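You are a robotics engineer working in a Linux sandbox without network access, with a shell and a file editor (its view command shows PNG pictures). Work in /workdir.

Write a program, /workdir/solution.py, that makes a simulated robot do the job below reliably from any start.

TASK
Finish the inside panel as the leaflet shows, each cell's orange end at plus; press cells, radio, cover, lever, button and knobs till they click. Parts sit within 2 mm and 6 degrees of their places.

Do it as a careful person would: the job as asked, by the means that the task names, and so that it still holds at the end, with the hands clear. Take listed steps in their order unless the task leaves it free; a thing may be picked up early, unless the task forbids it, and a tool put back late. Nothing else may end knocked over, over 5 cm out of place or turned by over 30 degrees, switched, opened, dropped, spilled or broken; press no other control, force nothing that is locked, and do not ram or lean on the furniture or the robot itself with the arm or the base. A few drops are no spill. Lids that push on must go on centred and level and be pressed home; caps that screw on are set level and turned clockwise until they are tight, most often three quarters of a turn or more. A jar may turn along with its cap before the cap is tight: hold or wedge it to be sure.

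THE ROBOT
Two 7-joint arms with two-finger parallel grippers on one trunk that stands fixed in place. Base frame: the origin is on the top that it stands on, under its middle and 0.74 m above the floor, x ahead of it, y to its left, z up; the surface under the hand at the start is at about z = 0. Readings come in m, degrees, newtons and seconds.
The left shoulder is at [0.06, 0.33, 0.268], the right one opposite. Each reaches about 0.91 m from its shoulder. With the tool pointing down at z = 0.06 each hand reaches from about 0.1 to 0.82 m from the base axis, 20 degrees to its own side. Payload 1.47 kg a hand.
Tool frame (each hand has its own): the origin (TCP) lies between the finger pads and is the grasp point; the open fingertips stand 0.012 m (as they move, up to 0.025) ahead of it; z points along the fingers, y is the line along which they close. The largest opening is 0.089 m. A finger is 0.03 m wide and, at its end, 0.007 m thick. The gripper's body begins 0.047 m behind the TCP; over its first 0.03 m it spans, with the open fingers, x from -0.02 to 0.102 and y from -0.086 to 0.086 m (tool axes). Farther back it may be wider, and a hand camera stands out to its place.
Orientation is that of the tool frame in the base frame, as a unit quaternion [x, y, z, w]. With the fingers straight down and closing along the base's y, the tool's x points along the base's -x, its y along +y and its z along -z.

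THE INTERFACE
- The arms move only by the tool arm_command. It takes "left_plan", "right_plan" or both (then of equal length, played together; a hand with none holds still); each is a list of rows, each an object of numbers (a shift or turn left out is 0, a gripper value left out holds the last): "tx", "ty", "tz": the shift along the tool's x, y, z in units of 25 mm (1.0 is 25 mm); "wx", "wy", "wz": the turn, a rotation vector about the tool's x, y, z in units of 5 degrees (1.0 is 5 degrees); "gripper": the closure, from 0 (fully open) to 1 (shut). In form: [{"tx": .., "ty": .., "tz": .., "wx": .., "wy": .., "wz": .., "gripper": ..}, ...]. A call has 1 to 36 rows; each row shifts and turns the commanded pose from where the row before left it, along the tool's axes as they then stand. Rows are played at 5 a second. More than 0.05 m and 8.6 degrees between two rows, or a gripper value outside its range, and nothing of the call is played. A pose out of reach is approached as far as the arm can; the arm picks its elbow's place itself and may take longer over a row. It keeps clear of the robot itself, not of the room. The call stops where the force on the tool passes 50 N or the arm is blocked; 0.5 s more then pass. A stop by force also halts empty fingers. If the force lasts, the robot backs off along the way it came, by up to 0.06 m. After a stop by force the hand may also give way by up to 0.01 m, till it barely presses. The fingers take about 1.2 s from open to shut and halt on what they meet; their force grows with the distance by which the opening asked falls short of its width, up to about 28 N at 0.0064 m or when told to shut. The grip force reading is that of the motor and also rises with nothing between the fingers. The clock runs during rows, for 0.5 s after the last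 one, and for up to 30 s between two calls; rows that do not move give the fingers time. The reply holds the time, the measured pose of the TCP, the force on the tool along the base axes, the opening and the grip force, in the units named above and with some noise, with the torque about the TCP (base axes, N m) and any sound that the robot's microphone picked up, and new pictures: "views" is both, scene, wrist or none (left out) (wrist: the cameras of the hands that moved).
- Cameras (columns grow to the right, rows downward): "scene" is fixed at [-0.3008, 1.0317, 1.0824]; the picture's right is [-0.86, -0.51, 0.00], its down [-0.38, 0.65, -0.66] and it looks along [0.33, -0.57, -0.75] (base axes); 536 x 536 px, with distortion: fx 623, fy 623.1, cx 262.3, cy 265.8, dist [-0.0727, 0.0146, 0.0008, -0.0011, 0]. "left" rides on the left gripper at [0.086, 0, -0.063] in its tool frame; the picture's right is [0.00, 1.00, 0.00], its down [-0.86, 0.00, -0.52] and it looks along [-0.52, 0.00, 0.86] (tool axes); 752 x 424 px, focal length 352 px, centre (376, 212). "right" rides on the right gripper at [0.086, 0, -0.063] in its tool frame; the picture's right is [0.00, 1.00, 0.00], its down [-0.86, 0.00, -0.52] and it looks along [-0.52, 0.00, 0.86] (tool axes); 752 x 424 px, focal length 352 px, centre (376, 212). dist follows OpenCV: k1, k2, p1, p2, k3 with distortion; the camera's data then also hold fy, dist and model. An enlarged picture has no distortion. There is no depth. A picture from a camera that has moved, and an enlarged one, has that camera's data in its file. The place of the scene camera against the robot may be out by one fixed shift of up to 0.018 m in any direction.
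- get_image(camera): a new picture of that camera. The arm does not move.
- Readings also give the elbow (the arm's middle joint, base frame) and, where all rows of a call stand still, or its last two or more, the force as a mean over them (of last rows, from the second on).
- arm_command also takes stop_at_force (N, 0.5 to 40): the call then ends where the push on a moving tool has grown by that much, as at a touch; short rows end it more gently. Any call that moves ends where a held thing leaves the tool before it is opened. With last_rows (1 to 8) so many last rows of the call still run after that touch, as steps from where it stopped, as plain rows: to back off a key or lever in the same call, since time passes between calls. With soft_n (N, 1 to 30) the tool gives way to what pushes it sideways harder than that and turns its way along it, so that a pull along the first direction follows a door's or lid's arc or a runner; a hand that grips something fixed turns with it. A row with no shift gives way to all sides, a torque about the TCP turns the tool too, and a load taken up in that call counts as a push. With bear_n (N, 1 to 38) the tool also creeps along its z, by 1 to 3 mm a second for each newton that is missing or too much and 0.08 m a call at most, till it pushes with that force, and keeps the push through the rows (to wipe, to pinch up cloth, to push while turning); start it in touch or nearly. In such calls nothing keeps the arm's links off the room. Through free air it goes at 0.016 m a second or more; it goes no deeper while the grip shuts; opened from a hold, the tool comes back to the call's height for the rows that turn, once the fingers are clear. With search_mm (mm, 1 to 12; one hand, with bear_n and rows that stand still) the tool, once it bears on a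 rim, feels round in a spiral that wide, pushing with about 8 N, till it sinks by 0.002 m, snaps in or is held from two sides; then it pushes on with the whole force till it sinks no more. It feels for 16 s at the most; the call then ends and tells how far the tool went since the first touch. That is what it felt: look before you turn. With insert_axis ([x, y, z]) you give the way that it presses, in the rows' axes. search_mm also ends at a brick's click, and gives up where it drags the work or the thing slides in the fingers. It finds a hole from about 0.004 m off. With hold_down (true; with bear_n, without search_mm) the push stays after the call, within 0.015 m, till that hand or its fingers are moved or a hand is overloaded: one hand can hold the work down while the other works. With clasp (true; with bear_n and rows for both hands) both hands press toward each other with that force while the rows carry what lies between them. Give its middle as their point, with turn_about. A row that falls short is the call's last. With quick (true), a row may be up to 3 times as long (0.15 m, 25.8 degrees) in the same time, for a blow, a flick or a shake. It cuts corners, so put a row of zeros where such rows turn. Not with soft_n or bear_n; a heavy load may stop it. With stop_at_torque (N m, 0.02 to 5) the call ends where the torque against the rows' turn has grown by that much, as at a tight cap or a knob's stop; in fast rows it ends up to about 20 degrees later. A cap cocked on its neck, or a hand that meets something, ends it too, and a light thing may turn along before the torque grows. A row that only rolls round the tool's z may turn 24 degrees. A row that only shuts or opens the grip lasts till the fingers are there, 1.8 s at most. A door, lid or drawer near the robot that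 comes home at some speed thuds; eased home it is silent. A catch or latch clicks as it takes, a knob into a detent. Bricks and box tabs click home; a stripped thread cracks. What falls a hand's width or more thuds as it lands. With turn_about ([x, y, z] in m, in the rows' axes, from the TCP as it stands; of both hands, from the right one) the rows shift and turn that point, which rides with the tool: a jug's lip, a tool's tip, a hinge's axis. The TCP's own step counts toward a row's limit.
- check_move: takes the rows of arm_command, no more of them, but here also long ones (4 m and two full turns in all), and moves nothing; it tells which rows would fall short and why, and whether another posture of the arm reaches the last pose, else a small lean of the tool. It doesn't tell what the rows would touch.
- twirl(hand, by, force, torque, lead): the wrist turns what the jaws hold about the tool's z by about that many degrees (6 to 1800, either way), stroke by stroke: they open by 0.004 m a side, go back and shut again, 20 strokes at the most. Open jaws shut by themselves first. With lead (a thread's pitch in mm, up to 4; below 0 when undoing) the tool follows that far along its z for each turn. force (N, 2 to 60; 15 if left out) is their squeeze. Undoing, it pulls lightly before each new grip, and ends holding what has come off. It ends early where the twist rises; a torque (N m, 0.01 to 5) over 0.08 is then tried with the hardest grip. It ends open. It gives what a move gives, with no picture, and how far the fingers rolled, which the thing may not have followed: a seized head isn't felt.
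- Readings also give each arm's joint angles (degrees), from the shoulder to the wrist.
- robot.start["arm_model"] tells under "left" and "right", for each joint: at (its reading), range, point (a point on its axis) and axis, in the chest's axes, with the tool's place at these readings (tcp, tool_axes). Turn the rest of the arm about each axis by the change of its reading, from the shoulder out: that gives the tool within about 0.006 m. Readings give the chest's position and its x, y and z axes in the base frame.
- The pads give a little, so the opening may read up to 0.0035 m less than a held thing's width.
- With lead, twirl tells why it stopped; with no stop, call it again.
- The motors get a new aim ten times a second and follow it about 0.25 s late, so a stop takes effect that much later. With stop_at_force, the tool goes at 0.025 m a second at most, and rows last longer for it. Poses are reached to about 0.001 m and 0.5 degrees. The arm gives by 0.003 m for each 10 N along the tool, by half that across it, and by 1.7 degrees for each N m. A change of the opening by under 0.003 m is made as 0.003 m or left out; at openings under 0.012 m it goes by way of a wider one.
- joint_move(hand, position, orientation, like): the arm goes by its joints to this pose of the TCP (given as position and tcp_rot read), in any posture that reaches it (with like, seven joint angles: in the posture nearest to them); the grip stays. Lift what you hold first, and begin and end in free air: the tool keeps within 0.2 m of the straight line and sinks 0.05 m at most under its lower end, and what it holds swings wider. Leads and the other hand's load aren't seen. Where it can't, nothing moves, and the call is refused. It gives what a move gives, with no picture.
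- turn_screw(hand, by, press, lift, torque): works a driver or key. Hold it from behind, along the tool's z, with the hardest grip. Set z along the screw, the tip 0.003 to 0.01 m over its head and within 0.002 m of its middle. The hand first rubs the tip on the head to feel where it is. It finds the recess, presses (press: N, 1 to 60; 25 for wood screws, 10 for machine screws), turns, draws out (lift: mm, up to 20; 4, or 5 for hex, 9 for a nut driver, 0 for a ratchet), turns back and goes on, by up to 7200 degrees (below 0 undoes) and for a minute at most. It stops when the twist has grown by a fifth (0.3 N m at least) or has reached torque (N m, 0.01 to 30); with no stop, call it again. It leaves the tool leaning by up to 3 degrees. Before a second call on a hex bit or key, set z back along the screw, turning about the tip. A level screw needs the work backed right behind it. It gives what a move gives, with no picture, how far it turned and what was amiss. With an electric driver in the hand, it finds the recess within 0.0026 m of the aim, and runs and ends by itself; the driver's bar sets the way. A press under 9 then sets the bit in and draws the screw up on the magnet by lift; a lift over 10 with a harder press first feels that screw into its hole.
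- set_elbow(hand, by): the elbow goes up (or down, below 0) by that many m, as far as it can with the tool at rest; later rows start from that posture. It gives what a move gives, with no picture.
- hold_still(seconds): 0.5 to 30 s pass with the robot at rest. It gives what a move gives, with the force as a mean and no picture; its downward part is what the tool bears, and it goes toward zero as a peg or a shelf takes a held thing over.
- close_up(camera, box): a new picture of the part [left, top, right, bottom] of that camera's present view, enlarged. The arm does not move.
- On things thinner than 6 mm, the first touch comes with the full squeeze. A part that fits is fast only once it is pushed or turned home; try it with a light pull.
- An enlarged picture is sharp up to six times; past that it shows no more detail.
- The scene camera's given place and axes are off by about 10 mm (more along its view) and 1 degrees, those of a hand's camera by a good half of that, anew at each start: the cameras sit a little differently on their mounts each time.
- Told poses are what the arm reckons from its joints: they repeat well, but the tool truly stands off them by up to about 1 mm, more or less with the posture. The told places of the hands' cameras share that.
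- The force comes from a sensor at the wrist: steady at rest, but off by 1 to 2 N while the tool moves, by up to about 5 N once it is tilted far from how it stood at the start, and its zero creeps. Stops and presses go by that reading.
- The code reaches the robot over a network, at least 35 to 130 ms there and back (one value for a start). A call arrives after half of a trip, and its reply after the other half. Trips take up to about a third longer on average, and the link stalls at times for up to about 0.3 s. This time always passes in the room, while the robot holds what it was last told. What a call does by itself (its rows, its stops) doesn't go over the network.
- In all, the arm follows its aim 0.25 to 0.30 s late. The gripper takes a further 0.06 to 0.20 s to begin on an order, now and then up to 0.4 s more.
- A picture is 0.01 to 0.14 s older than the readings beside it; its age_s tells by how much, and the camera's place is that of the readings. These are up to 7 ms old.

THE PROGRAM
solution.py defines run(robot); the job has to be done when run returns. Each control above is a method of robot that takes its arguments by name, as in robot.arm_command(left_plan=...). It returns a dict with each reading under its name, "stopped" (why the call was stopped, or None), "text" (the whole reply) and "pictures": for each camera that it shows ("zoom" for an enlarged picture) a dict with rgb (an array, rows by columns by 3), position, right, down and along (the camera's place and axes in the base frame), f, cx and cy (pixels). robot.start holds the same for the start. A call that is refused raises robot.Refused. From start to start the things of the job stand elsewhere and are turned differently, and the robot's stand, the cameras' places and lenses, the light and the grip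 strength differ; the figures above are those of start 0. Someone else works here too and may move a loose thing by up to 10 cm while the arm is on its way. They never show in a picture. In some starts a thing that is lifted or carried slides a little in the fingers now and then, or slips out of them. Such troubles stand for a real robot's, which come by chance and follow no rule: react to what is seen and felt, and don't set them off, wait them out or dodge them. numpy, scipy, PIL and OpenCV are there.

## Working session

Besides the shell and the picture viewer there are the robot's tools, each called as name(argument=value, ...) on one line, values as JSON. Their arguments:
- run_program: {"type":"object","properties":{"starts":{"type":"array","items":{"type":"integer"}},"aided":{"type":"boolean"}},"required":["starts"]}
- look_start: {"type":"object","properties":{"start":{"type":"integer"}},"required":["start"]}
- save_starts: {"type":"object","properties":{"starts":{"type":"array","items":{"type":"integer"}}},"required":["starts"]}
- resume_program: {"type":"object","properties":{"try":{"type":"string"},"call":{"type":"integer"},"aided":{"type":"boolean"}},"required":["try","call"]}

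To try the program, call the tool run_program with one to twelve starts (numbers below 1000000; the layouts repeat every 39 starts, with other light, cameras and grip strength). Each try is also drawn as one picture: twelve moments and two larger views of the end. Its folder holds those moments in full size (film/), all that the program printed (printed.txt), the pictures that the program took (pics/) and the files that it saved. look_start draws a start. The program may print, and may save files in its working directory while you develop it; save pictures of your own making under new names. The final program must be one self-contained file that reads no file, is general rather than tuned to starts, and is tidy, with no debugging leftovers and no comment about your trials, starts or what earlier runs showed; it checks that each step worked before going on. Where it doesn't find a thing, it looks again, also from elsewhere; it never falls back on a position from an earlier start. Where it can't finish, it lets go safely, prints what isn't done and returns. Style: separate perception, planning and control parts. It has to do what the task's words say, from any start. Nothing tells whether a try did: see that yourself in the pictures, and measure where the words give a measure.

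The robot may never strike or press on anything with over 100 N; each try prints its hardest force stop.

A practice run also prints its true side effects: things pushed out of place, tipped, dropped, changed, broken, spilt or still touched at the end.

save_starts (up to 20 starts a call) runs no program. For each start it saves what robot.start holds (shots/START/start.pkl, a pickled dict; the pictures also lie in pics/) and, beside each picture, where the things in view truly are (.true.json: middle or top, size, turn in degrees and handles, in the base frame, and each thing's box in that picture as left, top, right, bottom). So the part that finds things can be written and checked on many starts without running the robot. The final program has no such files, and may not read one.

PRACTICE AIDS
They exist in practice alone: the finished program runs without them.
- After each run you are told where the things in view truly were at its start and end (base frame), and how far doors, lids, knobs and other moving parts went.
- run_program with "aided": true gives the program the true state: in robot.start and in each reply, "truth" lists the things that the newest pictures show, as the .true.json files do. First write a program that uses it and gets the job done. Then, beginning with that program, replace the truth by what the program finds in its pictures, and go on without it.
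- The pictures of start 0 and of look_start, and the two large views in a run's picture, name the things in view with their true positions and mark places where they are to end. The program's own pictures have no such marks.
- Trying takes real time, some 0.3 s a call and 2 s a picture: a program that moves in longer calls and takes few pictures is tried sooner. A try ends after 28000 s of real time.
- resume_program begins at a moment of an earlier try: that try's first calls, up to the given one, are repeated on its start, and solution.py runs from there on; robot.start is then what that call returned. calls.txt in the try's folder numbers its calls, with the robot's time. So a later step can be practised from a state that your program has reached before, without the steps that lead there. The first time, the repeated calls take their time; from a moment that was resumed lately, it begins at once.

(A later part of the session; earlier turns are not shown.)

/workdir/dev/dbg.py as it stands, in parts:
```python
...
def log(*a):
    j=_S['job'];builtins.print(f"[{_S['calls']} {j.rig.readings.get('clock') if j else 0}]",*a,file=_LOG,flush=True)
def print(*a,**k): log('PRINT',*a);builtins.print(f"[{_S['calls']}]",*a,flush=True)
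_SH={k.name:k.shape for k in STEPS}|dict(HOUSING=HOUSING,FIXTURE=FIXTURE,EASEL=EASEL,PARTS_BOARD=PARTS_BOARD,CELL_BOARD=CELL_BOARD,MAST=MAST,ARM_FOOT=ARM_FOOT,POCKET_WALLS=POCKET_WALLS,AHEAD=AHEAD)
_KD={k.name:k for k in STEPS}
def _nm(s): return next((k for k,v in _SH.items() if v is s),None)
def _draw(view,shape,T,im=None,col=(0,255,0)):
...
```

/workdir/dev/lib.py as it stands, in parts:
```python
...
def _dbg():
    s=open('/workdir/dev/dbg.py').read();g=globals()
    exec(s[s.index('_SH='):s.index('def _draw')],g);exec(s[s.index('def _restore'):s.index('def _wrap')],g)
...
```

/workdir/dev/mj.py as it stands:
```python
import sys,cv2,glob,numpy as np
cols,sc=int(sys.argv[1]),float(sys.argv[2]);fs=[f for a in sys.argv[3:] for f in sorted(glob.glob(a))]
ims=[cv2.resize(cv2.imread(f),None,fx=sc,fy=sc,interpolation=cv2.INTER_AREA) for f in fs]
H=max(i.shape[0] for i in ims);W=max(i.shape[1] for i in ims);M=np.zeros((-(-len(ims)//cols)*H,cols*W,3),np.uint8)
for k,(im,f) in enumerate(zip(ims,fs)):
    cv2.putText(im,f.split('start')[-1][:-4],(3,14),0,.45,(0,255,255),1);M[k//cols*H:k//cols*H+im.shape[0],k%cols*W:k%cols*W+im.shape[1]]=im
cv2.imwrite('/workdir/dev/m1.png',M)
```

run_program(starts=[78,79,80,83])

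```text
start 78: the program ran to its end; ended at 247 s after 108 calls; force stops 0; side effects: none; picture: runs/025_start78/film.png
truly, at the start (base frame, m): cell carrier middle [0.352, 0.03, 0.011], turned -75.0 degrees; return spring cassette middle [0.327, 0.156, 0.009], turned 177.0 degrees; lever spindle middle [0.091, 0.589, 0.025], turned -96.0 degrees; radio module middle [0.373, 0.336, 0.005], turned 11.0 degrees; alkaline cell middle [0.097, -0.002, 0.012], turned -83.0 degrees; alkaline cell middle [0.103, -0.049, 0.012], turned 97.0 degrees; alkaline cell middle [0.109, -0.097, 0.012], turned 97.0 degrees; alkaline cell middle [0.114, -0.145, 0.012], turned -83.0 degrees; cell cover middle [0.474, -0.198, 0.009], turned 94.0 degrees; paddle lever middle [0.371, 0.57, 0.01], turned 160.0 degrees; lever button middle [0.025, 0.247, 0.007], turned 122.0 degrees; thumb turn knob middle [0.341, 0.437, 0.013], turned -135.0 degrees; privacy turn knob middle [0.299, 0.25, 0.013], turned 165.0 degrees; inside panel leaflet middle [0.547, 0.148, 0.133], turned -95.0 degrees; foam block middle [0.82, -0.11, 0.13]; inside panel housing middle [0.22, 0.2, 0.022], turned -90.0 degrees
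truly, at the end (base frame, m): cell carrier middle [0.22, 0.091, 0.031], turned -90.0 degrees; return spring cassette middle [0.327, 0.156, 0.009], turned 177.0 degrees; lever spindle middle [0.091, 0.589, 0.025], turned -96.0 degrees; radio module middle [0.22, 0.16, 0.033], turned 90.0 degrees; alkaline cell middle [0.097, -0.002, 0.012], turned -83.0 degrees; alkaline cell middle [0.103, -0.049, 0.012], turned 97.0 degrees; alkaline cell middle [0.109, -0.097, 0.012], turned 97.0 degrees; alkaline cell middle [0.114, -0.145, 0.012], turned -83.0 degrees; cell cover middle [0.474, -0.198, 0.009], turned 94.0 degrees; paddle lever middle [0.371, 0.57, 0.01], turned 160.0 degrees; lever button middle [0.025, 0.247, 0.007], turned 122.0 degrees; thumb turn knob middle [0.341, 0.437, 0.013], turned -135.0 degrees; privacy turn knob middle [0.299, 0.25, 0.013], turned 165.0 degrees
[106] Trying again: no posture found for the next move.
[106] Trying again: no posture found for the next move.
[106] Trying again: no posture found for the next move.
[106] Trying again: no posture found for the next move.
[106] Trying again: no posture found for the next move.
[106] Trying again: no posture found for the next move.
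[106] Trying again: no posture found for the next move.
[106] Trying again: no posture found for the next move.
[106] Trying again: no posture found for the next move.
[106] Trying again: no posture found for the next move.
[106] Trying again: no posture found for the next move.
[106] Trying again: no posture found for the next move.
[106] Trying again: no posture found for the next move.
[106] Trying again: no posture found for the next move.
[106] Trying again: no posture found for the next move.
[106] Trying again: no posture found for the next move.
[106] Trying again: no posture found for the next move.
[106] Trying again: no posture found for the next move.
[106] Trying again: no posture found for the next move.
[106] Trying again: no posture found for the next move.
[106] Trying again: no posture found for the next move.
[106] Trying again: no posture found for the next move.
[106] Trying again: no posture found for the next move.
[106] Trying again: no posture found for the next move.
[106] Trying again: no posture found for the next move.
[106] Trying again: no posture found for the next move.
[106] Trying again: no posture found for the next move.
[106] Trying again: no posture found for the next move.
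[106] Trying again: no posture found for the next move.
[106] Trying again: no posture found for the next move.
[106] Stopped, as the cell could not be fitted. Not fitted: cell, cover, cassette, spindle, lever, button, privacy knob, thumb knob.
[108] end clock 247.2 cpu 117 wall 423

start 79: the program ran to its end; ended at 523 s after 167 calls; force stops 0; side effects: none; picture: runs/025_start79/film.png
truly, at the start (base frame, m): cell carrier middle [0.383, -0.159, 0.011], turned 137.0 degrees; return spring cassette middle [0.167, -0.061, 0.009], turned 82.0 degrees; lever spindle middle [0.237, 0.341, 0.025], turned -90.0 degrees; radio module middle [0.421, 0.004, 0.005], turned 179.0 degrees; alkaline cell middle [0.264, -0.289, 0.012], turned -95.0 degrees; alkaline cell middle [0.26, -0.337, 0.012], turned 85.0 degrees; alkaline cell middle [0.256, -0.384, 0.012], turned 85.0 degrees; alkaline cell middle [0.252, -0.432, 0.012], turned -95.0 degrees; cell cover middle [0.144, -0.45, 0.009], turned 69.0 degrees; paddle lever middle [0.324, 0.455, 0.01], turned 148.0 degrees; lever button middle [0.419, 0.22, 0.007], turned 74.0 degrees; thumb turn knob middle [0.363, -0.009, 0.013], turned 84.0 degrees; privacy turn knob middle [0.34, 0.099, 0.013], turned 17.0 degrees; inside panel leaflet middle [0.558, -0.02, 0.133], turned -87.0 degrees; lever parts board middle [0.272, 0.266, 0.013], turned -90.0 degrees; inside panel housing middle [0.27, -0.05, 0.022], turned -90.0 degrees
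truly, at the end (base frame, m): cell carrier middle [0.27, -0.161, 0.031], turned -90.0 degrees; return spring cassette middle [0.167, -0.061, 0.009], turned 82.0 degrees; radio module middle [0.27, -0.09, 0.033], turned 89.0 degrees; alkaline cell middle [0.264, -0.289, 0.012], turned -95.0 degrees; alkaline cell middle [0.26, -0.337, 0.012], turned 85.0 degrees; alkaline cell middle [0.256, -0.384, 0.012], turned 85.0 degrees; alkaline cell middle [0.252, -0.432, 0.012], turned -95.0 degrees; cell cover middle [0.144, -0.45, 0.009], turned 69.0 degrees; paddle lever middle [0.324, 0.455, 0.01], turned 148.0 degrees; lever button middle [0.419, 0.22, 0.007], turned 74.0 degrees; thumb turn knob middle [0.363, -0.009, 0.013], turned 84.0 degrees; privacy turn knob middle [0.34, 0.099, 0.013], turned 17.0 degrees
[166] Trying again: no posture found for the next move.
[166] Trying again: no posture found for the next move.
[166] Trying again: no posture found for the next move.
[166] Trying again: no posture found for the next move.
[166] Trying again: no posture found for the next move.
[166] Trying again: no posture found for the next move.
[166] Trying again: no posture found for the next move.
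[166] Trying again: no posture found for the next move.
[166] Trying again: no posture found for the next move.
[166] Trying again: no posture found for the next move.
[166] Trying again: no posture found for the next move.
[166] Trying again: no posture found for the next move.
[166] Trying again: no posture found for the next move.
[166] Trying again: no posture found for the next move.
[166] Trying again: no posture found for the next move.
[166] Trying again: no posture found for the next move.
[166] Trying again: no posture found for the next move.
[166] Trying again: no posture found for the next move.
[166] Trying again: no posture found for the next move.
[166] Trying again: no posture found for the next move.
[166] Trying again: no posture found for the next move.
[166] Trying again: no posture found for the next move.
[166] Trying again: no posture found for the next move.
[166] Trying again: no posture found for the next move.
[166] Trying again: no posture found for the next move.
[166] Trying again: no posture found for the next move.
[166] Trying again: no posture found for the next move.
[166] Trying again: no posture found for the next move.
[166] Trying again: no posture found for the next move.
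[166] Trying again: no posture found for the next move.
[166] Stopped, as the cell could not be fitted. Not fitted: cell, cover, cassette, spindle, lever, button, privacy knob, thumb knob.
[167] end clock 522.5 cpu 309 wall 906

start 80: the program ran to its end; ended at 833 s after 175 calls; force stops 0; side effects: none; picture: runs/025_start80/film.png
truly, at the start (base frame, m): cell carrier middle [0.383, 0.226, 0.011], turned -137.0 degrees; return spring cassette middle [0.426, 0.526, 0.009], turned 61.0 degrees; radio module middle [0.437, 0.074, 0.005], turned 44.0 degrees; alkaline cell middle [0.291, -0.02, 0.012], turned -103.0 degrees; alkaline cell middle [0.28, -0.066, 0.012], turned 77.0 degrees; alkaline cell middle [0.269, -0.113, 0.012], turned 77.0 degrees; alkaline cell middle [0.258, -0.16, 0.012], turned -103.0 degrees; cell cover middle [0.141, -0.02, 0.009], turned -89.0 degrees; paddle lever middle [0.386, 0.386, 0.01], turned -73.0 degrees; lever button middle [0.292, 0.766, 0.007], turned 123.0 degrees; thumb turn knob middle [0.173, 0.219, 0.013], turned -153.0 degrees; cell board middle [0.274, -0.091, 0.005], turned -103.0 degrees; inside panel leaflet middle [0.599, 0.272, 0.133], turned -86.0 degrees; inside panel housing middle [0.27, 0.25, 0.022], turned -90.0 degrees; lever parts board middle [0.188, 0.565, 0.013], turned -67.0 degrees
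truly, at the end (base frame, m): cell carrier middle [0.383, 0.226, 0.011], turned -137.0 degrees; return spring cassette middle [0.426, 0.526, 0.009], turned 61.0 degrees; radio module middle [0.437, 0.074, 0.005], turned 44.0 degrees; alkaline cell middle [0.291, -0.02, 0.012], turned -103.0 degrees; alkaline cell middle [0.28, -0.066, 0.012], turned 77.0 degrees; alkaline cell middle [0.269, -0.113, 0.012], turned 77.0 degrees; alkaline cell middle [0.258, -0.16, 0.012], turned -103.0 degrees; cell cover middle [0.141, -0.02, 0.009], turned -89.0 degrees; paddle lever middle [0.386, 0.386, 0.01], turned -73.0 degrees; lever button middle [0.292, 0.766, 0.007], turned 123.0 degrees; thumb turn knob middle [0.173, 0.219, 0.013], turned -153.0 degrees; privacy turn knob middle [0.172, 0.575, 0.018], turned 149.0 degrees
[167] Trying again: the radio is not where it was.
[173] Trying again: no posture found for the next move.
[173] Trying again: no posture found for the next move.
[173] Trying again: no posture found for the next move.
[173] Trying again: no posture found for the next move.
[173] Trying again: no posture found for the next move.
[173] Trying again: no posture found for the next move.
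[173] Trying again: no posture found for the next move.
[173] Trying again: no posture found for the next move.
[173] Trying again: no posture found for the next move.
[173] Trying again: no posture found for the next move.
[173] Trying again: no posture found for the next move.
[173] Trying again: no posture found for the next move.
[173] Trying again: no posture found for the next move.
[173] Trying again: no posture found for the next move.
[173] Trying again: no posture found for the next move.
[173] Trying again: no posture found for the next move.
[173] Trying again: no posture found for the next move.
[173] Trying again: no posture found for the next move.
[173] Trying again: no posture found for the next move.
[173] Trying again: no posture found for the next move.
[173] Trying again: no posture found for the next move.
[173] Trying again: no posture found for the next move.
[173] Trying again: no posture found for the next move.
[173] Trying again: no posture found for the next move.
[173] Trying again: no posture found for the next move.
[173] Trying again: no posture found for the next move.
[173] Trying again: no posture found for the next move.
[173] Trying again: no posture found for the next move.
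[173] Trying again: no posture found for the next move.
[173] Stopped, as the radio could not be fitted. Not fitted: radio, carrier, cell, cover, cassette, spindle, lever, button, privacy knob, thumb knob.
[175] end clock 833.4 cpu 1003 wall 1823

start 83: the program ran to its end; ended at 583 s after 167 calls; force stops 0; side effects: none; picture: runs/025_start83/film.png
truly, at the start (base frame, m): cell carrier middle [0.35, -0.202, 0.011], turned -68.0 degrees; return spring cassette middle [0.434, 0.036, 0.009], turned 43.0 degrees; lever spindle middle [0.26, 0.566, 0.025], turned -85.0 degrees; radio module middle [0.188, 0.045, 0.005], turned -142.0 degrees; alkaline cell middle [0.185, -0.083, 0.012], turned -101.0 degrees; alkaline cell middle [0.175, -0.13, 0.012], turned 79.0 degrees; alkaline cell middle [0.166, -0.177, 0.012], turned 79.0 degrees; alkaline cell middle [0.156, -0.224, 0.012], turned -101.0 degrees; cell cover middle [0.314, -0.323, 0.009], turned 160.0 degrees; paddle lever middle [0.355, 0.32, 0.012], turned -129.0 degrees; lever button middle [0.185, 0.411, 0.007], turned -165.0 degrees; thumb turn knob middle [0.445, 0.19, 0.013], turned 65.0 degrees; privacy turn knob middle [0.172, 0.194, 0.013], turned -30.0 degrees; inside panel housing middle [0.27, 0.15, 0.022], turned -90.0 degrees; inside panel leaflet middle [0.601, 0.157, 0.133], turned -91.0 degrees; cell board middle [0.171, -0.155, 0.005], turned -101.0 degrees
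truly, at the end (base frame, m): cell carrier middle [0.27, 0.04, 0.031], turned -90.0 degrees; return spring cassette middle [0.434, 0.036, 0.009], turned 43.0 degrees; radio module middle [0.27, 0.11, 0.033], turned 90.0 degrees; alkaline cell middle [0.185, -0.083, 0.012], turned -101.0 degrees; alkaline cell middle [0.175, -0.13, 0.012], turned 79.0 degrees; alkaline cell middle [0.166, -0.177, 0.012], turned 79.0 degrees; alkaline cell middle [0.156, -0.224, 0.012], turned -101.0 degrees; cell cover middle [0.314, -0.323, 0.009], turned 160.0 degrees; paddle lever middle [0.355, 0.32, 0.012], turned -129.0 degrees; thumb turn knob middle [0.445, 0.19, 0.013], turned 65.0 degrees; privacy turn knob middle [0.172, 0.194, 0.013], turned -30.0 degrees
[165] Trying again: no posture found for the next move.
[165] Trying again: no posture found for the next move.
[165] Trying again: no posture found for the next move.
[165] Trying again: no posture found for the next move.
[165] Trying again: no posture found for the next move.
[165] Trying again: no posture found for the next move.
[165] Trying again: no posture found for the next move.
[165] Trying again: no posture found for the next move.
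[165] Trying again: no posture found for the next move.
[165] Trying again: no posture found for the next move.
[165] Trying again: no posture found for the next move.
[165] Trying again: no posture found for the next move.
[165] Trying again: no posture found for the next move.
[165] Trying again: no posture found for the next move.
[165] Trying again: no posture found for the next move.
[165] Trying again: no posture found for the next move.
[165] Trying again: no posture found for the next move.
[165] Trying again: no posture found for the next move.
[165] Trying again: no posture found for the next move.
[165] Trying again: no posture found for the next move.
[165] Trying again: no posture found for the next move.
[165] Trying again: no posture found for the next move.
[165] Trying again: no posture found for the next move.
[165] Trying again: no posture found for the next move.
[165] Trying again: no posture found for the next move.
[165] Trying again: no posture found for the next move.
[165] Trying again: no posture found for the next move.
[165] Trying again: no posture found for the next move.
[165] Trying again: no posture found for the next move.
[165] Trying again: no posture found for the next move.
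[165] Stopped, as the cell could not be fitted. Not fitted: cell, cover, cassette, spindle, lever, button, privacy knob, thumb knob.
[167] end clock 583.2 cpu 690 wall 1336
```

```bash
cd /workdir && python3 - <<'EOF'
f='dev/dbg.py';s=open(f).read()
s=s.replace("""def print(*a,**k): log('PRINT',*a);builtins.print(f"[{_S['calls']}]",*a,flush=True)""","""def print(*a,**k):
    log('PRINT',*a)
    if str(a[0]).startswith('Trying'): _S['again']=_S.get('again',0)+1
    else: builtins.print(f"[{_S['calls']}, {_S.get('again',0)} retries]",*a,flush=True)""")
open(f,'w').write(s)
EOF
cat > dev/lg.sh <<'EOF'
#!/bin/bash
# usage: lg.sh rundir [from call] [to call] [all]  -> condensed log
awk -v a=${2:-0} -v b=${3:-99999} -v all=${4:-0} '{n=substr($1,2)+0; if(n>=a&&n<=b){ if(all|| $0 !~ /\]     [lr] / || $0 ~ /stopped|snap|thud/) print substr($0,1,210)}}' /workdir/runs/$1/log.txt | uniq | awk '!(seen[$0]++>1)'
EOF
chmod +x dev/lg.sh; dev/lg.sh 025_start78 38; echo; dev/lg.sh 025_start79 38
```

```text
[39 68.8]   recognise 7s [376. 338.] [28. 32.] ['radio', 'thumb knob'] -> ('radio', 0.96, False, array([373.7, 336.5,   5. ]), 90, 0.6)
[39 68.8]   plan_take 4s left cost 14.4 tilt 0 w 28.0 open 42 short 0.0 grip [ -0.  -20.8  -3.  -69.3  69.3  69.3]
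[42 82.0]   confirm radio [-0.2 -0.3 -0.1  0.  -0.2 -0.1] 0.92 [373.4 336.2   5. ]
[47 90.0]   in hand radio [-0.8  0.1  0.5 -0.2  0.3 -0.5] sup 0.72 0.74
[47 90.0] ADVANCE radio
[47 90.0]   plan_put 0s None
[47 90.0]   plan_exchange 7s ('left cost 0.0 tilt 57 w 27.9 open 36 short 0.0 grip [ -0.2 -21.3  -4.6 -68.9  69.5  69.6]', 'right cost 0.0 tilt 44 w 10.0 open 18 short 0.0 grip [ -0.    0.   40.9   0.  180.    
[53 108.5]   in hand radio [-0.3  0.4  0.1 -0.  -0.9 -0.1] sup 0.88 0.88
[59 117.7]   in hand radio [-0.6 -0.2  0.6 -0.1  1.1 -1.2] sup 0.92 0.93
[59 117.7] ADVANCE radio
[59 117.7]   plan_put 0s right cost 0.2 tilt 1 w 10.1 open 14 short 0 grip [ -1.6  -0.2  41.2   1.5 178.8  -0.4]
[65 126.5]   in hand radio [ 0.  -0.2 -0.1 -0.1  0.2  0.5] sup 0.88 0.86
[65 126.5]   socket housing moved [ 1.8 -0.9  0.   0.  -0.   0.3] sup [0.69, 0.71] base [-0.  0.  0. -0. -0.  0.] at [220.3 159.7  20. ]
[68 132.8]     r rows14 stop_at_force=6 p [222.1 159.8  65.5] gap 10.1 F [0.3 0.7 0.3] stopped in row 12   
[69 135.0]     r rows8 stop_at_force=18 p [221.9 160.1  61. ] gap 10.1 F [-2.  -6.1 11.9]  snap 
[69 135.0]   lowered to -0.19
[71 138.0] ADVANCE carrier
[71 138.0]   plan_look 1s right cost 3.8 tilt 5 w 88.8 open 89 short 0.0 grip [387.4  29.2 179.4 179.8  -0.    7.9]
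[74 143.0]   recognise 8s [353.6  29.2] [72.4 97.5] ['cover', 'carrier'] -> ('carrier', 0.83, False, array([352.7,  29.2,  10.4]), 0, 0.7)
[74 143.0]   plan_look 1s right cost 3.8 tilt 5 w 88.8 open 89 short 0.0 grip [361.8 157.  179.4 179.8  -0.    7.9]
[76 154.4]   recognise 4s [328. 157.] [38.2 38.2] ['cassette'] -> ('cassette', 0.91, False, array([328.1, 155.2,   9. ]), 0, None)
[76 154.4]   plan_take 1s right cost 8.1 tilt 0 w 58.0 open 72 short 0.0 grip [  -0.    -0.    34.2 -127.3 -127.3   -0. ]
[79 165.3]   confirm carrier [-0.8  1.2 -0.1  0.6 -0.   0. ] 0.91 [351.9  30.4  10.3]
[84 173.6]   in hand carrier [-0.2  1.   0.  -0.3  0.2 -0.2] sup 0.7 0.78
[84 173.6] ADVANCE carrier
[84 173.6]   plan_put 0s right cost 2.0 tilt 0 w 58.0 open 62 short 4 grip [  0.    0.5  34.5 127.3 127.2  -0.4]
[89 178.9]   in hand carrier [ 0.  0. -0.  0. -0.  0.] sup 0.71 0.81
[89 178.9]   socket housing moved [-1.   0.2  0.   0.   0.   0. ] sup [0.45, 0.58] base [-0.  0.  0. -0. -0.  0.] at [219.4  89.9  20. ]
[92 185.3]   lowered to 4.39
[94 188.2]   plan_press 0s right cost 0.0 tilt 0 w 0.0 open 0 short 0.0 grip [   0.    -0.    24.3 -180.     0.     0. ]
[98 196.8]     r rows10 stop_at_force=8 p [220.6  91.3  52.5] gap 0.0 F [0.  0.  1.2] stopped in row 10   
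[99 198.2]   pressed; clicks 0
[99 198.2] ADVANCE cell
[99 198.2]   plan_look 1s right cost 3.7 tilt 5 w 88.8 open 89 short 0.0 grip [ 114.    28.1  179.4 -153.6  -88.7   -6.7]
[102 202.8]   recognise 2s [97.1 -1.1] [16.7 50.7] ['cell'] -> ('cell', 1.01, False, array([97.4, -1.7, 12.1]), 158, 2.0)
[102 202.8]   plan_look 1s right cost 3.7 tilt 5 w 88.8 open 89 short 0.0 grip [ 118.9  -21.9  179.4 -153.6  -88.7   -6.7]
[104 207.4]   recognise 2s [102.  -51.2] [16.3 48.8] ['cell'] -> ('cell', 1.0, False, array([103.4, -49. ,  12. ]), 158, 2.0)
[104 207.4]   plan_look 1s right cost 4.2 tilt 5 w 88.8 open 89 short 0.0 grip [ 124.9  -69.6  179.4 -153.6  -88.7   -6.7]
[106 212.0]   recognise 2s [108.  -98.8] [16.4 48.9] ['cell'] -> ('cell', 1.01, False, array([109.5, -96.7,  12.1]), 157, 2.0)
[106 212.0]   plan_take 2s None
[106 212.0] PRINT Trying again: no posture found for the next move.
[106 212.0] ADVANCE cell
[106 212.0]   plan_take 1s None
[106 212.0] PRINT Trying again: no posture found for the next move.
[106 212.0] ADVANCE cell
[106 212.0]   plan_take 1s None
[106 212.0]   plan_take 2s None
[106 212.0] PRINT Stopped, as the cell could not be fitted. Not fitted: cell, cover, cassette, spindle, lever, button, privacy knob, thumb knob.
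[108 247.2] PRINT end clock 247.2 cpu 117 wall 423

[39 70.5]   recognise 6s [364.  -8.] [28. 28.] ['radio', 'thumb knob'] -> ('thumb knob', 0.84, False, array([363.4,  -8.5,  13.1]), 0, None)
[39 70.5]   plan_look 1s right cost 3.8 tilt 5 w 88.8 open 89 short 0.0 grip [450.3 -11.9 179.4 172.5 -46.2   7.5]
[41 80.3]   recognise 17s [421.   5.] [26. 30.] ['radio', 'thumb knob', 'button', 'privacy knob', 'cassette', 'spindle', 'cell'] -> ('radio', 0.99, False, array([422.2,   3.2,   5. ]), 90, 0.0)
[41 80.3]   plan_look 1s right cost 3.8 tilt 5 w 88.8 open 89 short 0.0 grip [435.9 191.7 179.4 153.6 -88.7   6.7]
[43 100.1]   recognise 10s [419. 221.] [22. 22.] ['button', 'radio', 'thumb knob', 'privacy knob'] -> ('button', 0.96, False, array([419.8, 219. ,   7.3]), 0, None)
[43 100.1]   plan_look 1s right cost 7.8 tilt 5 w 88.8 open 89 short 0.0 grip [450.3 -11.9 179.4 172.5 -46.2   7.5]
[45 112.6]   recognise 15s [421.   5.] [26. 30.] ['radio', 'thumb knob', 'button', 'privacy knob', 'cassette', 'spindle', 'cell'] -> ('radio', 0.98, True, array([423.2,   3.2,   5.6]), 87, 0.0)
[45 112.6]   search 7s [421.   5.   0.] [26. 30.] radio -> (0.99, array([422.3,   3.3,   5.1]), 90, [0.0, 0.0])
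[45 112.6]   plan_look 1s right cost 5.3 tilt 10 w 88.8 open 89 short 0.0 grip [ 276.4  277.4  165.1 -151.1   87.3   13.2]
[47 138.1]   recognise 10s [238.9 342.3] [25. 25.] ['thumb knob', 'button', 'privacy knob', 'radio'] -> None
[47 138.1]   plan_look 1s left cost 5.2 tilt 10 w 88.8 open 89 short 0.0 grip [303.8 379.7 165.1 170.8  45.8 -14.9]
[52 161.3]   recognise 24s [238.9 342.3] [25. 25.] ['thumb knob', 'button', 'privacy knob', 'radio', 'cassette', 'spindle', 'cell', 'lever', 'carrier'] -> ('spindle', 0.88, False, array([236.9, 341.4,  25. ]), 
[52 161.3]   plan_look 1s left cost 3.7 tilt 5 w 88.8 open 89 short 0.0 grip [368.3  83.1 179.4 172.5 -46.2   7.5]
[54 188.6]   recognise 11s [339. 100.] [32. 34.] ['radio', 'privacy knob', 'thumb knob'] -> ('privacy knob', 0.87, False, array([339.3,  98.8,  13.1]), 0, None)
[54 188.6]   plan_look 1s left cost 4.0 tilt 5 w 88.8 open 89 short 0.0 grip [ 280.9 -318.3  179.4  153.6  -88.7    6.7]
[57 205.9]   recognise 6s [ 264. -289.] [18. 48.] ['cell', 'cassette'] -> ('cell', 1.07, False, array([ 264. , -288.5,   12.1]), 157, 2.0)
[57 205.9]   plan_look 1s right cost 4.9 tilt 5 w 88.8 open 89 short 0.0 grip [ 269.9 -462.3  179.4  153.6  -88.7    6.7]
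[62 222.2]   recognise 6s [ 253. -433.] [18. 50.] ['cell', 'cassette'] -> ('cell', 1.02, False, array([ 252.9, -432.9,   12.1]), 157, 2.0)
[62 222.2]   plan_look 1s right cost 5.3 tilt 10 w 88.8 open 89 short 0.0 grip [ 296.5 -398.9  165.1 -151.1   87.3   13.2]
[64 230.8]   recognise 2s [ 259. -334.] [16. 50.] ['cell'] -> ('cell', 1.06, False, array([ 261. , -337.4,   11.9]), 158, 2.0)
[65 230.8]   recognise 2s [ 255. -382.] [16. 50.] ['cell'] -> ('cell', 1.03, False, array([ 256.9, -384.9,   12. ]), 158, 2.0)
[65 230.8]   plan_look 1s right cost 3.7 tilt 5 w 88.8 open 89 short 0.0 grip [ 196.6  -43.6  179.4 -172.5  -46.2   -7.5]
[67 240.1]   recognise 6s [167.3 -60.5] [37.7 39.4] ['cassette'] -> ('cassette', 0.86, False, array([167.8, -60.5,   9. ]), 0, None)
[67 240.1]   plan_look 1s left cost 3.7 tilt 5 w 88.8 open 89 short 0.0 grip [ 349.7  474.6  179.4 -172.5  -46.2   -7.5]
[71 254.1]   recognise 15s [320.4 457.7] [58.5 96. ] ['carrier', 'cover', 'lever'] -> ('lever', 0.91, False, array([323.9, 454.9,   9.9]), 20, None)
[88 289.0] SURVEY 8s [('EASEL', [560.0, -19.0]), ('FIXTURE', [269.0, -48.0]), ('HOUSING', [269.0, -48.0]), ('PARTS_BOARD', [272.0, 267.0]), ('CELL_BOARD', [260.0, -360.0])] [([147.0, -452.0], [72.0, 105.0]), ([
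[88 289.0]   plan_look 1s right cost 3.7 tilt 5 w 88.8 open 89 short 0.0 grip [ 380.9   22.3  179.4 -153.6  -88.7   -6.7]
[90 299.3]   recognise 6s [364.  -7.] [26. 28.] ['radio', 'thumb knob'] -> ('thumb knob', 0.85, False, array([363.5,  -8.1,  13.1]), 0, None)
[91 299.3]   recognise 7s [421.   6.] [26. 28.] ['radio', 'thumb knob'] -> ('radio', 0.93, False, array([421.8,   4.1,   4.9]), 90, 0.0)
[91 299.3]   plan_look 1s right cost 3.8 tilt 5 w 88.8 open 89 short 0.0 grip [454.8   6.  179.4 179.8  -0.    7.9]
[93 315.5]   recognise 16s [421.   6.] [26. 28.] ['radio', 'thumb knob', 'button', 'privacy knob', 'cassette', 'spindle'] -> ('radio', 0.92, False, array([422.6,   3.6,   5. ]), 90, 0.6)
[93 315.5]   plan_take 4s right cost 14.0 tilt 0 w 28.0 open 42 short 0.0 grip [ -0.  -20.8  -3.  -69.3  69.3  69.3]
[96 341.9]   confirm radio [-1.5 -0.2 -0.1 -0.  -0.2 -0.1] 0.87 [421.1   3.4   4.8]
[101 349.4]   in hand radio [-0.8  0.3  0.6  0.1  0.3 -0. ] sup 0.79 0.87
[101 349.4] ADVANCE radio
[101 349.4]   plan_put 0s None
[101 349.4]   plan_exchange 7s ('right cost 0.0 tilt 29 w 28.1 open 36 short 0.0 grip [ -0.1 -21.5  -3.7 -68.9  68.9  69.4]', 'left cost 0.0 tilt 63 w 10.0 open 18 short 0.0 grip [ -0.    0.   40.9   0.  180.  
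[106 370.2]   in hand radio [-0.4  0.6 -0.4  0.3 -0.6  0.1] sup 0.9 0.93
[112 380.2]   in hand radio [-0.5  0.2  0.7 -0.1  0.7 -1.2] sup 0.94 0.94
[112 380.2] ADVANCE radio
[112 380.2]   plan_put 0s left cost 0.1 tilt 1 w 10.0 open 14 short 0 grip [ -1.   -0.3  40.9   1.5 179.3   0.2]
[119 390.9]   in hand radio [ 0.5 -0.1  1.4 -0.   0.7  0.5] sup 0.84 0.84
[119 390.9]   socket housing moved [-1.2  2.   0.  -0.  -0.  -0.1] sup [0.62, 0.63] base [-0.  0.  0. -0. -0. -0.] at [270.1 -89.8  20. ]
[122 397.1]     l rows15 stop_at_force=6 p [271.1 -90.   67.5] gap 10.0 F [-0.1 -0.1 -0.1] stopped in row 12   
[123 399.5]     l rows9 stop_at_force=18 p [270.9 -90.2  62.2] gap 10.0 F [-2.6  5.9 14.2]  snap 
[123 399.5]   lowered to -0.08
[125 402.5] ADVANCE carrier
[125 402.5]   plan_look 1s left cost 3.8 tilt 5 w 88.8 open 89 short 0.0 grip [ 413.6 -158.2  179.4  179.8   -0.     7.9]
[128 406.9]   recognise 9s [ 379.8 -158.2] [ 76.6 108. ] ['cover', 'carrier'] -> ('carrier', 0.85, False, array([ 382.5, -159.1,   10.3]), 0, 1.4)
[128 406.9]   plan_take 1s left cost 8.5 tilt 0 w 58.0 open 72 short 0.0 grip [  -0.    -0.    34.2 -127.3 -127.3   -0. ]
[131 420.2]   confirm carrier [ 0.5 -0.   0.2  0.   0.2  0.1] 0.95 [ 383.  -159.1   10.5]
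[136 428.6]   in hand carrier [-0.4 -0.6  0.5 -0.1  0.  -0.3] sup 0.73 0.77
[136 428.6] ADVANCE carrier
[136 428.6]   plan_put 0s left cost 1.4 tilt 0 w 58.0 open 62 short 2 grip [ -0.    0.2  35.5 127.1 127.3   0.1]
[141 435.6]   in hand carrier [ 0.  -0.   0.  -0.1 -0.  -0. ] sup 0.74 0.82
[141 435.6]   socket housing moved [-0.3 -0.3 -0.  -0.   0.   0. ] sup [0.53, 0.62] base [-0.  0.  0.  0. -0. -0.] at [ 269.6 -160.1   20. ]
[144 441.7]   lowered to 2.83
[146 445.0]   plan_press 0s left cost 0.0 tilt 0 w 0.0 open 0 short 0.0 grip [   0.    -0.    24.3 -180.     0.     0. ]
[150 453.3]     l rows10 stop_at_force=8 p [ 270.2 -160.5   52.4] gap 0.0 F [-0.2  0.7  1.1] stopped in row 10   
[151 454.9]   pressed; clicks 0
[151 454.9] ADVANCE cell
[151 454.9]   plan_look 1s left cost 4.0 tilt 5 w 88.8 open 89 short 0.0 grip [ 288.3 -317.1  179.4 -172.5  -46.2   -7.5]
[155 461.3]   recognise 2s [ 259. -334.] [16. 50.] ['cell'] -> ('cell', 1.06, False, array([ 259.6, -336.4,   12.3]), 158, 2.0)
[155 461.3]   plan_look 1s right cost 4.8 tilt 5 w 88.8 open 89 short 0.0 grip [ 270.9 -462.3  179.4  153.6  -88.7    6.7]
[161 476.2]   recognise 5s [ 254. -433.] [18. 48.] ['cell', 'cassette'] -> ('cell', 1.02, False, array([ 252.6, -433.1,   12.1]), 157, 2.0)
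[161 476.2]   plan_look 1s right cost 5.2 tilt 5 w 88.8 open 89 short 0.0 grip [ 323.3 -420.9  269.3  172.5  -46.2    7.5]
[164 485.3]   recognise 2s [ 256. -382.] [16. 48.] ['cell'] -> ('cell', 1.0, False, array([ 257.8, -384.6,   12. ]), 158, 2.0)
[164 485.3]   plan_look 1s right cost 5.3 tilt 10 w 88.8 open 89 short 0.0 grip [ 327.9 -326.5  165.1 -170.8   45.8   14.9]
[166 489.3]   recognise 5s [ 263. -289.] [18. 50.] ['cell', 'cassette'] -> ('cell', 1.03, False, array([ 264.9, -289.2,   12.2]), 158, 2.0)
[166 489.3]   plan_take 2s None
[166 489.3] PRINT Trying again: no posture found for the next move.
[166 489.3] ADVANCE cell
[166 489.3]   plan_take 1s None
[166 489.3] PRINT Trying again: no posture found for the next move.
[166 489.3] ADVANCE cell
[166 489.3]   plan_take 1s None
[166 489.3] PRINT Stopped, as the cell could not be fitted. Not fitted: cell, cover, cassette, spindle, lever, button, privacy knob, thumb knob.
[167 522.5] PRINT end clock 522.5 cpu 309 wall 906
```

```bash
cd /workdir && dev/lg.sh 025_start80 0 | grep -v plan_look | cut -c1-230 | head -60; echo; dev/lg.sh 025_start83 30 125| grep -v plan_look | cut -c1-200 | head -40
```

```text
[12 16.6]   mount [-2.5 -0.8 -1.8  0.4 -0.1  0. ] 0.55
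[28 39.0]   mount [ 2.2  0.1  4.9  0.3 -0.1 -0. ] 0.58
[35 50.1] SURVEY 19s [('EASEL', [599.0, 272.0]), ('FIXTURE', [271.0, 251.0]), ('HOUSING', [271.0, 251.0]), ('PARTS_BOARD', [188.0, 566.0]), ('CELL_BOARD', [275.0, -90.0])] [([46.0, 43.0], [18.0, 52.0]), ([141.0
[35 50.1] ADVANCE radio
[37 66.0]   recognise 6s [173. 219.] [26. 26.] ['radio', 'thumb knob'] -> ('thumb knob', 0.82, False, array([174.2, 219.1,  13.1]), 0, None)
[39 75.5]   recognise 7s [436.  76.] [28.3 31.1] ['radio', 'thumb knob'] -> ('radio', 0.85, False, array([438.4,  74. ,   5.1]), 90, 0.0)
[41 86.4]   recognise 21s [436.  76.] [28.3 31.1] ['radio', 'thumb knob', 'button', 'privacy knob', 'cassette', 'spindle', 'lever', 'cell'] -> ('radio', 0.86, True, array([437.5,  74.3,   3.2]), 90, 0.0)
[41 86.4]   search 6s [436.  76.   0.] [28.3 31.1] radio -> (0.83, array([438. ,  74.3,   3.8]), 91, [0.0, 0.0])
[45 121.3]   recognise 9s [292. 766.] [24. 24.] ['thumb knob', 'button', 'radio', 'privacy knob'] -> ('button', 0.87, False, array([292.7, 765.8,   7.3]), 1, None)
[47 133.7]   recognise 10s [126.5 620.8] [25. 25.] ['thumb knob', 'button', 'privacy knob', 'radio'] -> None
[50 150.0]   recognise 21s [436.  76.] [28.3 31.1] ['radio', 'thumb knob', 'button', 'privacy knob', 'cassette', 'spindle', 'lever', 'cell'] -> ('radio', 0.81, False, array([436.9,  73.3,   4.9]), 90, 0.0)
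[53 177.1]   recognise 24s [126.5 620.8] [25. 25.] ['thumb knob', 'button', 'privacy knob', 'radio', 'cassette', 'spindle', 'cell', 'lever', 'carrier'] -> ('spindle', 0.8, False, array([127.1, 619.6,  25. ]), 1
[56 208.4]   recognise 9s [46.4 43.1] [17.6 52.3] ['radio', 'cell', 'spindle', 'thumb knob'] -> None
[58 221.2]   recognise 32s [46.4 43.1] [17.6 52.3] ['radio', 'cell', 'spindle', 'thumb knob', 'lever', 'button', 'cassette', 'privacy knob', 'carrier', 'cover'] -> None
[58 221.2]   search 64s [46.4 43.1  0. ] [17.6 52.3] radio -> None
[61 256.9]   recognise 6s [170. 573.] [22. 24.] ['privacy knob', 'button'] -> ('privacy knob', 0.89, False, array([172.1, 574.7,  18.1]), 0, None)
[64 270.1]   recognise 31s [46.4 43.1] [17.6 52.3] ['radio', 'cell', 'spindle', 'thumb knob', 'lever', 'button', 'cassette', 'privacy knob', 'carrier', 'cover'] -> None
[64 270.1]   search 63s [46.4 43.1  0. ] [17.6 52.3] radio -> None
[67 305.0]   recognise 6s [425.2 525.4] [38.6 39.8] ['cassette'] -> ('cassette', 0.82, False, array([425.9, 525.9,   9. ]), 0, None)
[70 317.8]   recognise 2s [ 269.  -112.2] [16.7 47.9] ['cell'] -> ('cell', 0.93, False, array([ 269.4, -113.7,   12. ]), 158, 2.0)
[72 323.4]   recognise 2s [291.8 -20.1] [16.4 49.6] ['cell'] -> ('cell', 0.91, False, array([290.9, -20.1,  12.1]), 157, 2.0)
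[74 328.3]   recognise 5s [ 259.6 -161.1] [17.3 49.8] ['cell', 'cassette'] -> ('cell', 0.92, True, array([ 258.5, -160.1,   11.3]), 163, 2.0)
[76 335.7]   recognise 4s [279.4 -67.1] [17.2 50. ] ['cell', 'cassette'] -> ('cell', 0.94, False, array([280.4, -66.8,  12. ]), 158, 2.0)
[78 343.8]   recognise 12s [385.5 387.5] [ 41.7 106.9] ['lever', 'carrier', 'cover'] -> ('lever', 0.82, False, array([386.8, 385.6,   9.7]), 21, None)
[80 360.6]   recognise 23s [ 259.6 -161.1] [17.3 49.8] ['cell', 'cassette', 'spindle', 'thumb knob', 'button', 'lever', 'radio', 'privacy knob'] -> ('cell', 0.84, True, array([ 258. , -159.3,   10.8]), 154, 2.0
[80 360.6]   search 6s [ 259.6 -161.1    0. ] [17.3 49.8] cell -> (0.87, array([ 258.2, -159.6,   10.1]), 137, [2.0, 2.0])
[97 410.9] SURVEY 7s [('EASEL', [599.0, 272.0]), ('FIXTURE', [271.0, 251.0]), ('HOUSING', [271.0, 251.0]), ('PARTS_BOARD', [188.0, 566.0]), ('CELL_BOARD', [275.0, -89.0])] [([59.0, 27.0], [10.0, 14.0]), ([141.0
[99 420.3]   recognise 6s [174. 222.] [28. 32.] ['radio', 'thumb knob'] -> ('thumb knob', 0.82, False, array([174. , 218.7,  13.1]), 0, None)
[101 429.9]   recognise 5s [436.5  76.5] [29.7 31.1] ['radio', 'thumb knob'] -> ('radio', 0.86, False, array([438.5,  74.1,   5.1]), 90, 0.0)
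[103 439.7]   recognise 22s [436.5  76.5] [29.7 31.1] ['radio', 'thumb knob', 'button', 'cassette', 'privacy knob', 'lever', 'spindle', 'cell', 'carrier'] -> ('radio', 0.84, True, array([437.4,  74.6,   3.4]), 
[103 439.7]   search 5s [436.5  76.5   0. ] [29.7 31.1] radio -> (0.79, array([437.5,  74.6,   3.4]), 91, [0.0, 0.0])
[107 473.6]   recognise 9s [292. 766.] [24. 24.] ['thumb knob', 'button', 'radio', 'privacy knob'] -> ('button', 0.87, False, array([292.5, 765.9,   7.3]), 1, None)
[109 486.2]   recognise 8s [126.  621.1] [25. 25.] ['thumb knob', 'button', 'privacy knob', 'radio'] -> None
[112 501.4]   recognise 23s [436.5  76.5] [29.7 31.1] ['radio', 'thumb knob', 'button', 'cassette', 'privacy knob', 'lever', 'spindle', 'cell', 'carrier'] -> ('radio', 0.79, False, array([437.1,  73.7,   4.9]),
[115 530.6]   recognise 23s [126.  621.1] [25. 25.] ['thumb knob', 'button', 'privacy knob', 'radio', 'cassette', 'spindle', 'cell', 'lever', 'carrier'] -> ('spindle', 0.8, False, array([127.3, 619.6,  25. ]), 
[116 530.6]   recognise 6s [170. 573.] [22. 24.] ['privacy knob', 'button'] -> ('privacy knob', 0.93, False, array([172.6, 574.2,  18. ]), 0, None)
[119 568.0]   recognise 8s [59. 27.] [10. 14.] ['radio', 'button', 'spindle', 'thumb knob'] -> None
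[121 579.8]   recognise 15s [59. 27.] [10. 14.] ['radio', 'button', 'spindle', 'thumb knob', 'privacy knob', 'cell', 'cassette'] -> None
[121 579.8]   search 44s [59. 27.  0.] [10. 14.] radio -> None
[124 615.4]   recognise 4s [425.7 525.9] [38.6 40.5] ['cassette'] -> ('cassette', 0.87, False, array([424.7, 525.1,   9. ]), 0, None)
[126 624.4]   recognise 6s [279.1 -64.2] [17.  47.5] ['cell', 'cassette'] -> ('cell', 0.92, False, array([279.4, -65.3,  11.9]), 157, 2.0)
[128 632.9]   recognise 2s [ 268.2 -111.5] [16.9 48.9] ['cell'] -> ('cell', 0.85, False, array([ 269.4, -111.7,   12.1]), 157, 2.0)
[130 637.5]   recognise 2s [ 258.8 -160. ] [16.8 48.3] ['cell'] -> ('cell', 0.87, False, array([ 258.2, -158.5,   12.1]), 158, 2.0)
[132 643.0]   recognise 2s [291.1 -19.7] [16.8 48. ] ['cell'] -> ('cell', 0.96, False, array([289.8, -18.6,  11.9]), 158, 2.0)
[134 648.0]   recognise 17s [59. 27.] [10. 14.] ['radio', 'button', 'spindle', 'thumb knob', 'privacy knob', 'cell', 'cassette'] -> None
[134 648.0]   search 35s [59. 27.  0.] [10. 14.] radio -> None
[136 680.9]   recognise 13s [385.2 384.9] [ 45.9 104.4] ['carrier', 'lever', 'cover'] -> ('lever', 0.82, False, array([385.5, 385.5,   9.7]), 20, None)
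[138 698.1]   look round True [([271.0, 126.0], [25.0, 28.0]), ([271.0, 191.0], [25.0, 28.0]), ([271.0, 251.0], [25.0, 28.0]), ([271.0, 311.0], [25.0, 28.0]), ([271.0, 376.0], [25.0, 28.0]), ([434.0, 78.0], [25
[140 698.1]   look round True [([271.0, 126.0], [25.0, 28.0]), ([271.0, 191.0], [25.0, 28.0]), ([271.0, 251.0], [25.0, 28.0]), ([271.0, 311.0], [25.0, 28.0]), ([271.0, 376.0], [25.0, 28.0]), ([434.0, 78.0], [25
[143 701.3]   look round True [([271.0, 126.0], [25.0, 28.0]), ([271.0, 191.0], [25.0, 28.0]), ([271.0, 251.0], [25.0, 28.0]), ([271.0, 311.0], [25.0, 28.0]), ([271.0, 376.0], [25.0, 28.0]), ([434.0, 78.0], [25
[146 703.9]   look round True [([271.0, 126.0], [25.0, 28.0]), ([271.0, 191.0], [25.0, 28.0]), ([271.0, 251.0], [25.0, 28.0]), ([271.0, 311.0], [25.0, 28.0]), ([271.0, 376.0], [25.0, 28.0]), ([434.0, 78.0], [25
[149 706.8]   look round True [([271.0, 126.0], [25.0, 28.0]), ([271.0, 191.0], [25.0, 28.0]), ([271.0, 251.0], [25.0, 28.0]), ([271.0, 311.0], [25.0, 28.0]), ([271.0, 376.0], [25.0, 28.0]), ([434.0, 78.0], [25
[152 710.2]   look round True [([271.0, 126.0], [25.0, 28.0]), ([271.0, 191.0], [25.0, 28.0]), ([271.0, 251.0], [25.0, 28.0]), ([271.0, 311.0], [25.0, 28.0]), ([271.0, 376.0], [25.0, 28.0]), ([434.0, 78.0], [25
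[155 713.8]   look round True [([271.0, 126.0], [25.0, 28.0]), ([271.0, 191.0], [25.0, 28.0]), ([271.0, 251.0], [25.0, 28.0]), ([271.0, 311.0], [25.0, 28.0]), ([271.0, 376.0], [25.0, 28.0]), ([434.0, 78.0], [25
[158 718.4]   search 10s [270.9 126.3  35. ] [25. 28.] radio -> (0.73, array([307.6,  96.1,  15.7]), 171, [0.0, 0.1])
[160 731.1]   search 10s [270.9 191.3  35. ] [25. 28.] radio -> (0.7, array([307.5, 139.9,  16.4]), 171, [0.0, 0.3])
[162 743.1]   search 111s [270.9 251.3  35. ] [25. 28.] radio -> (0.65, array([309.2, 222.8,  21.6]), 171, [0.1, -1.0])
[164 774.9]   recognise 9s [381.6 226.3] [ 70.9 101.1] ['cover', 'carrier'] -> ('carrier', 0.84, False, array([383.3, 226.3,  10.3]), 0, -0.6)
[164 774.9]   plan_take 3s left cost 30.1 tilt 36 w 28.0 open 42 short 0.0 grip [  -0.   -12.6   48.2 -100.8  100.8   41.8]
[167 790.3]   confirm radio None 0.34 False

[35 44.8] SURVEY 19s [('EASEL', [601.0, 158.0]), ('FIXTURE', [271.0, 151.0]), ('HOUSING', [271.0, 151.0]), ('PARTS_BOARD', [301.0, 496.0]), ('CELL_BOARD', [171.0, -154.0])] [([49.0, 40.0], [13.0, 37.0
[35 44.8] ADVANCE radio
[37 61.3]   recognise 6s [446. 192.] [28. 28.] ['radio', 'thumb knob'] -> ('thumb knob', 0.82, False, array([445.1, 190.9,  13.1]), 0, None)
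[39 70.5]   recognise 7s [190.  45.] [32. 34.] ['radio', 'thumb knob'] -> ('radio', 0.77, False, array([188.4,  45.5,   5. ]), 89, 1.0)
[39 70.5]   plan_take 5s right cost 14.5 tilt 1 w 28.0 open 42 short 0.0 grip [ -0.  -20.8  -3.  -69.3  69.3  69.3]
[42 87.7]   confirm radio [-0.6 -1.1 -0.  -0.1 -0.  -0. ] 0.82 [187.8  44.4   4.8]
[47 95.6]   in hand radio [-1.1 -0.5  0.5  0.1  1.4 -0.3] sup 0.72 0.77
[47 95.6] ADVANCE radio
[47 95.6]   plan_put 0s None
[47 95.6]   plan_exchange 6s ('right cost 0.0 tilt 30 w 27.9 open 36 short 0.0 grip [ -0.1 -21.3  -3.5 -68.2  68.2  69.8]', 'left cost 0.0 tilt 63 w 10.0 open 18 short 0.0 grip [ -0.    0.   40.9   0.
[53 117.5]   in hand radio [ 0.7  0.3 -1.2  0.1 -0.5 -0.1] sup 0.91 0.92
[59 126.6]   in hand radio [-0.8  0.   0.3 -0.   1.1 -0. ] sup 0.92 0.93
[59 126.6] ADVANCE radio
[59 126.6]   plan_put 0s left cost 0.5 tilt 1 w 9.9 open 14 short 0 grip [ -0.6   0.   41.2  -0.1 179.1   0.3]
[65 137.6]   in hand radio [-0.   0.1 -0.  -0.1  0.1 -0.3] sup 0.86 0.85
[65 137.6]   socket housing moved [ 0.3  0.7  0.  -0.  -0.   0.2] sup [0.61, 0.68] base [ 0.  0.  0. -0.  0. -0.] at [270.4 110.2  20. ]
[68 142.6]     l rows14 stop_at_force=6 p [271.3 109.7  74. ] gap 9.9 F [0.6 0.  0.6] stopped in row 6 (  
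[69 145.9]     l rows4 bear_n=6 search_mm=3.5 p [270.3 110.3  64.5] gap 9.9 F [0.6 0.  1. ] stopped in row 4 (left hand): it sank and bears again, or is held from two sides; the comm  anded pose is no
[70 148.1]     l rows7 stop_at_force=18 p [270.6 110.1  60.6] gap 9.9 F [0.1 0.  1.6] stopped in row 7 ( snap 
[70 148.1]   lowered to -0.61
[72 150.8] ADVANCE carrier
[75 155.9]   recognise 9s [ 349.7 -200.8] [72.6 99.4] ['cover', 'carrier'] -> ('carrier', 0.78, True, array([ 349.8, -201.7,    8.5]), 3, 1.1)
[77 168.7]   recognise 8s [ 316.8 -322.9] [ 71.9 104.2] ['cover', 'carrier'] -> ('cover', 0.98, False, array([ 314.3, -322.8,    8.7]), 0, None)
[80 182.5]   recognise 11s [352.7 319.1] [ 52.2 103.3] ['carrier', 'cover', 'lever'] -> ('lever', 0.9, True, array([354.9, 320.4,  11.1]), 25, None)
[82 198.7]   recognise 13s [ 349.7 -200.8] [72.6 99.4] ['cover', 'carrier', 'lever'] -> ('carrier', 0.74, False, array([ 350.5, -201.2,   10.5]), 1, 0.0)
[84 215.7]   recognise 26s [352.7 319.1] [ 52.2 103.3] ['carrier', 'cover', 'lever', 'cassette', 'thumb knob'] -> None
[84 215.7]   search 334s [352.7 319.1   0. ] [ 52.2 103.3] carrier -> (0.61, array([299.9, 255. ,   0.6]), 64, [0.0, 0.0])
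[86 247.9]   recognise 12s [ 349.7 -200.8] [72.6 99.4] ['cover', 'carrier', 'lever'] -> ('carrier', 0.72, False, array([ 350.1, -201.2,   10.4]), 0, 0.0)
[88 263.8]   recognise 23s [352.7 319.1] [ 52.2 103.3] ['carrier', 'cover', 'lever', 'cassette', 'thumb knob'] -> ('lever', 0.83, True, array([355. , 320.5,  10.8]), 24, None)
[88 263.8]   search 16s [352.7 319.1   0. ] [ 52.2 103.3] lever -> (0.79, array([354.7, 320.5,  10.4]), 25, None)
[90 296.1]   recognise 4s [434.  37.] [38. 40.] ['cassette'] -> ('cassette', 0.85, False, array([434.3,  35.9,   9.1]), 0, None)
[92 304.5]   recognise 9s [260.6 567.7] [25. 25.] ['thumb knob', 'button', 'privacy knob'] -> None
[94 315.3]   recognise 5s [185. 412.] [26.9 26.9] ['thumb knob', 'button'] -> ('button', 0.84, False, array([185.8, 411.6,   7.2]), 0, None)
[96 323.8]   recognise 26s [260.6 567.7] [25. 25.] ['thumb knob', 'button', 'privacy knob', 'cassette', 'spindle', 'cell', 'lever', 'carrier'] -> ('spindle', 0.84, False, array([259.4, 566.6,  25. ]),
[99 356.9]   recognise 5s [ 166.  -176.4] [18.1 48.9] ['cell', 'cassette'] -> ('cell', 0.95, False, array([ 166.5, -176.2,   12. ]), 157, 2.0)
[100 356.9]   recognise 2s [ 174.3 -129.6] [16.9 49.2] ['cell'] -> ('cell', 0.92, False, array([ 176.1, -129. ,   12.1]), 157, 2.0)
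[106 381.8]   recognise 8s [172.5 196.5] [31.1 32.5] ['privacy knob', 'thumb knob'] -> ('privacy knob', 0.86, False, array([172.5, 194.4,  13. ]), 0, None)
```

```bash
cd /workdir && python3 dev/mj.py 3 0.6 'runs/025_start80/v0039_rec*.jpg' 'runs/025_start80/v0050_rec*.jpg' 'runs/025_start80/v0056_rec*.jpg' 'runs/025_start80/v0158_sea*.jpg' 'runs/025_start80/v0074_rec*.jpg' 'runs/025_start83/v0075_rec*.jpg' 'runs/025_start83/v0082_rec*.jpg' 'runs/025_start83/v0084_sea*.jpg' 'runs/025_start83/v0088_sea*.jpg'
```

```text
(no output)
```

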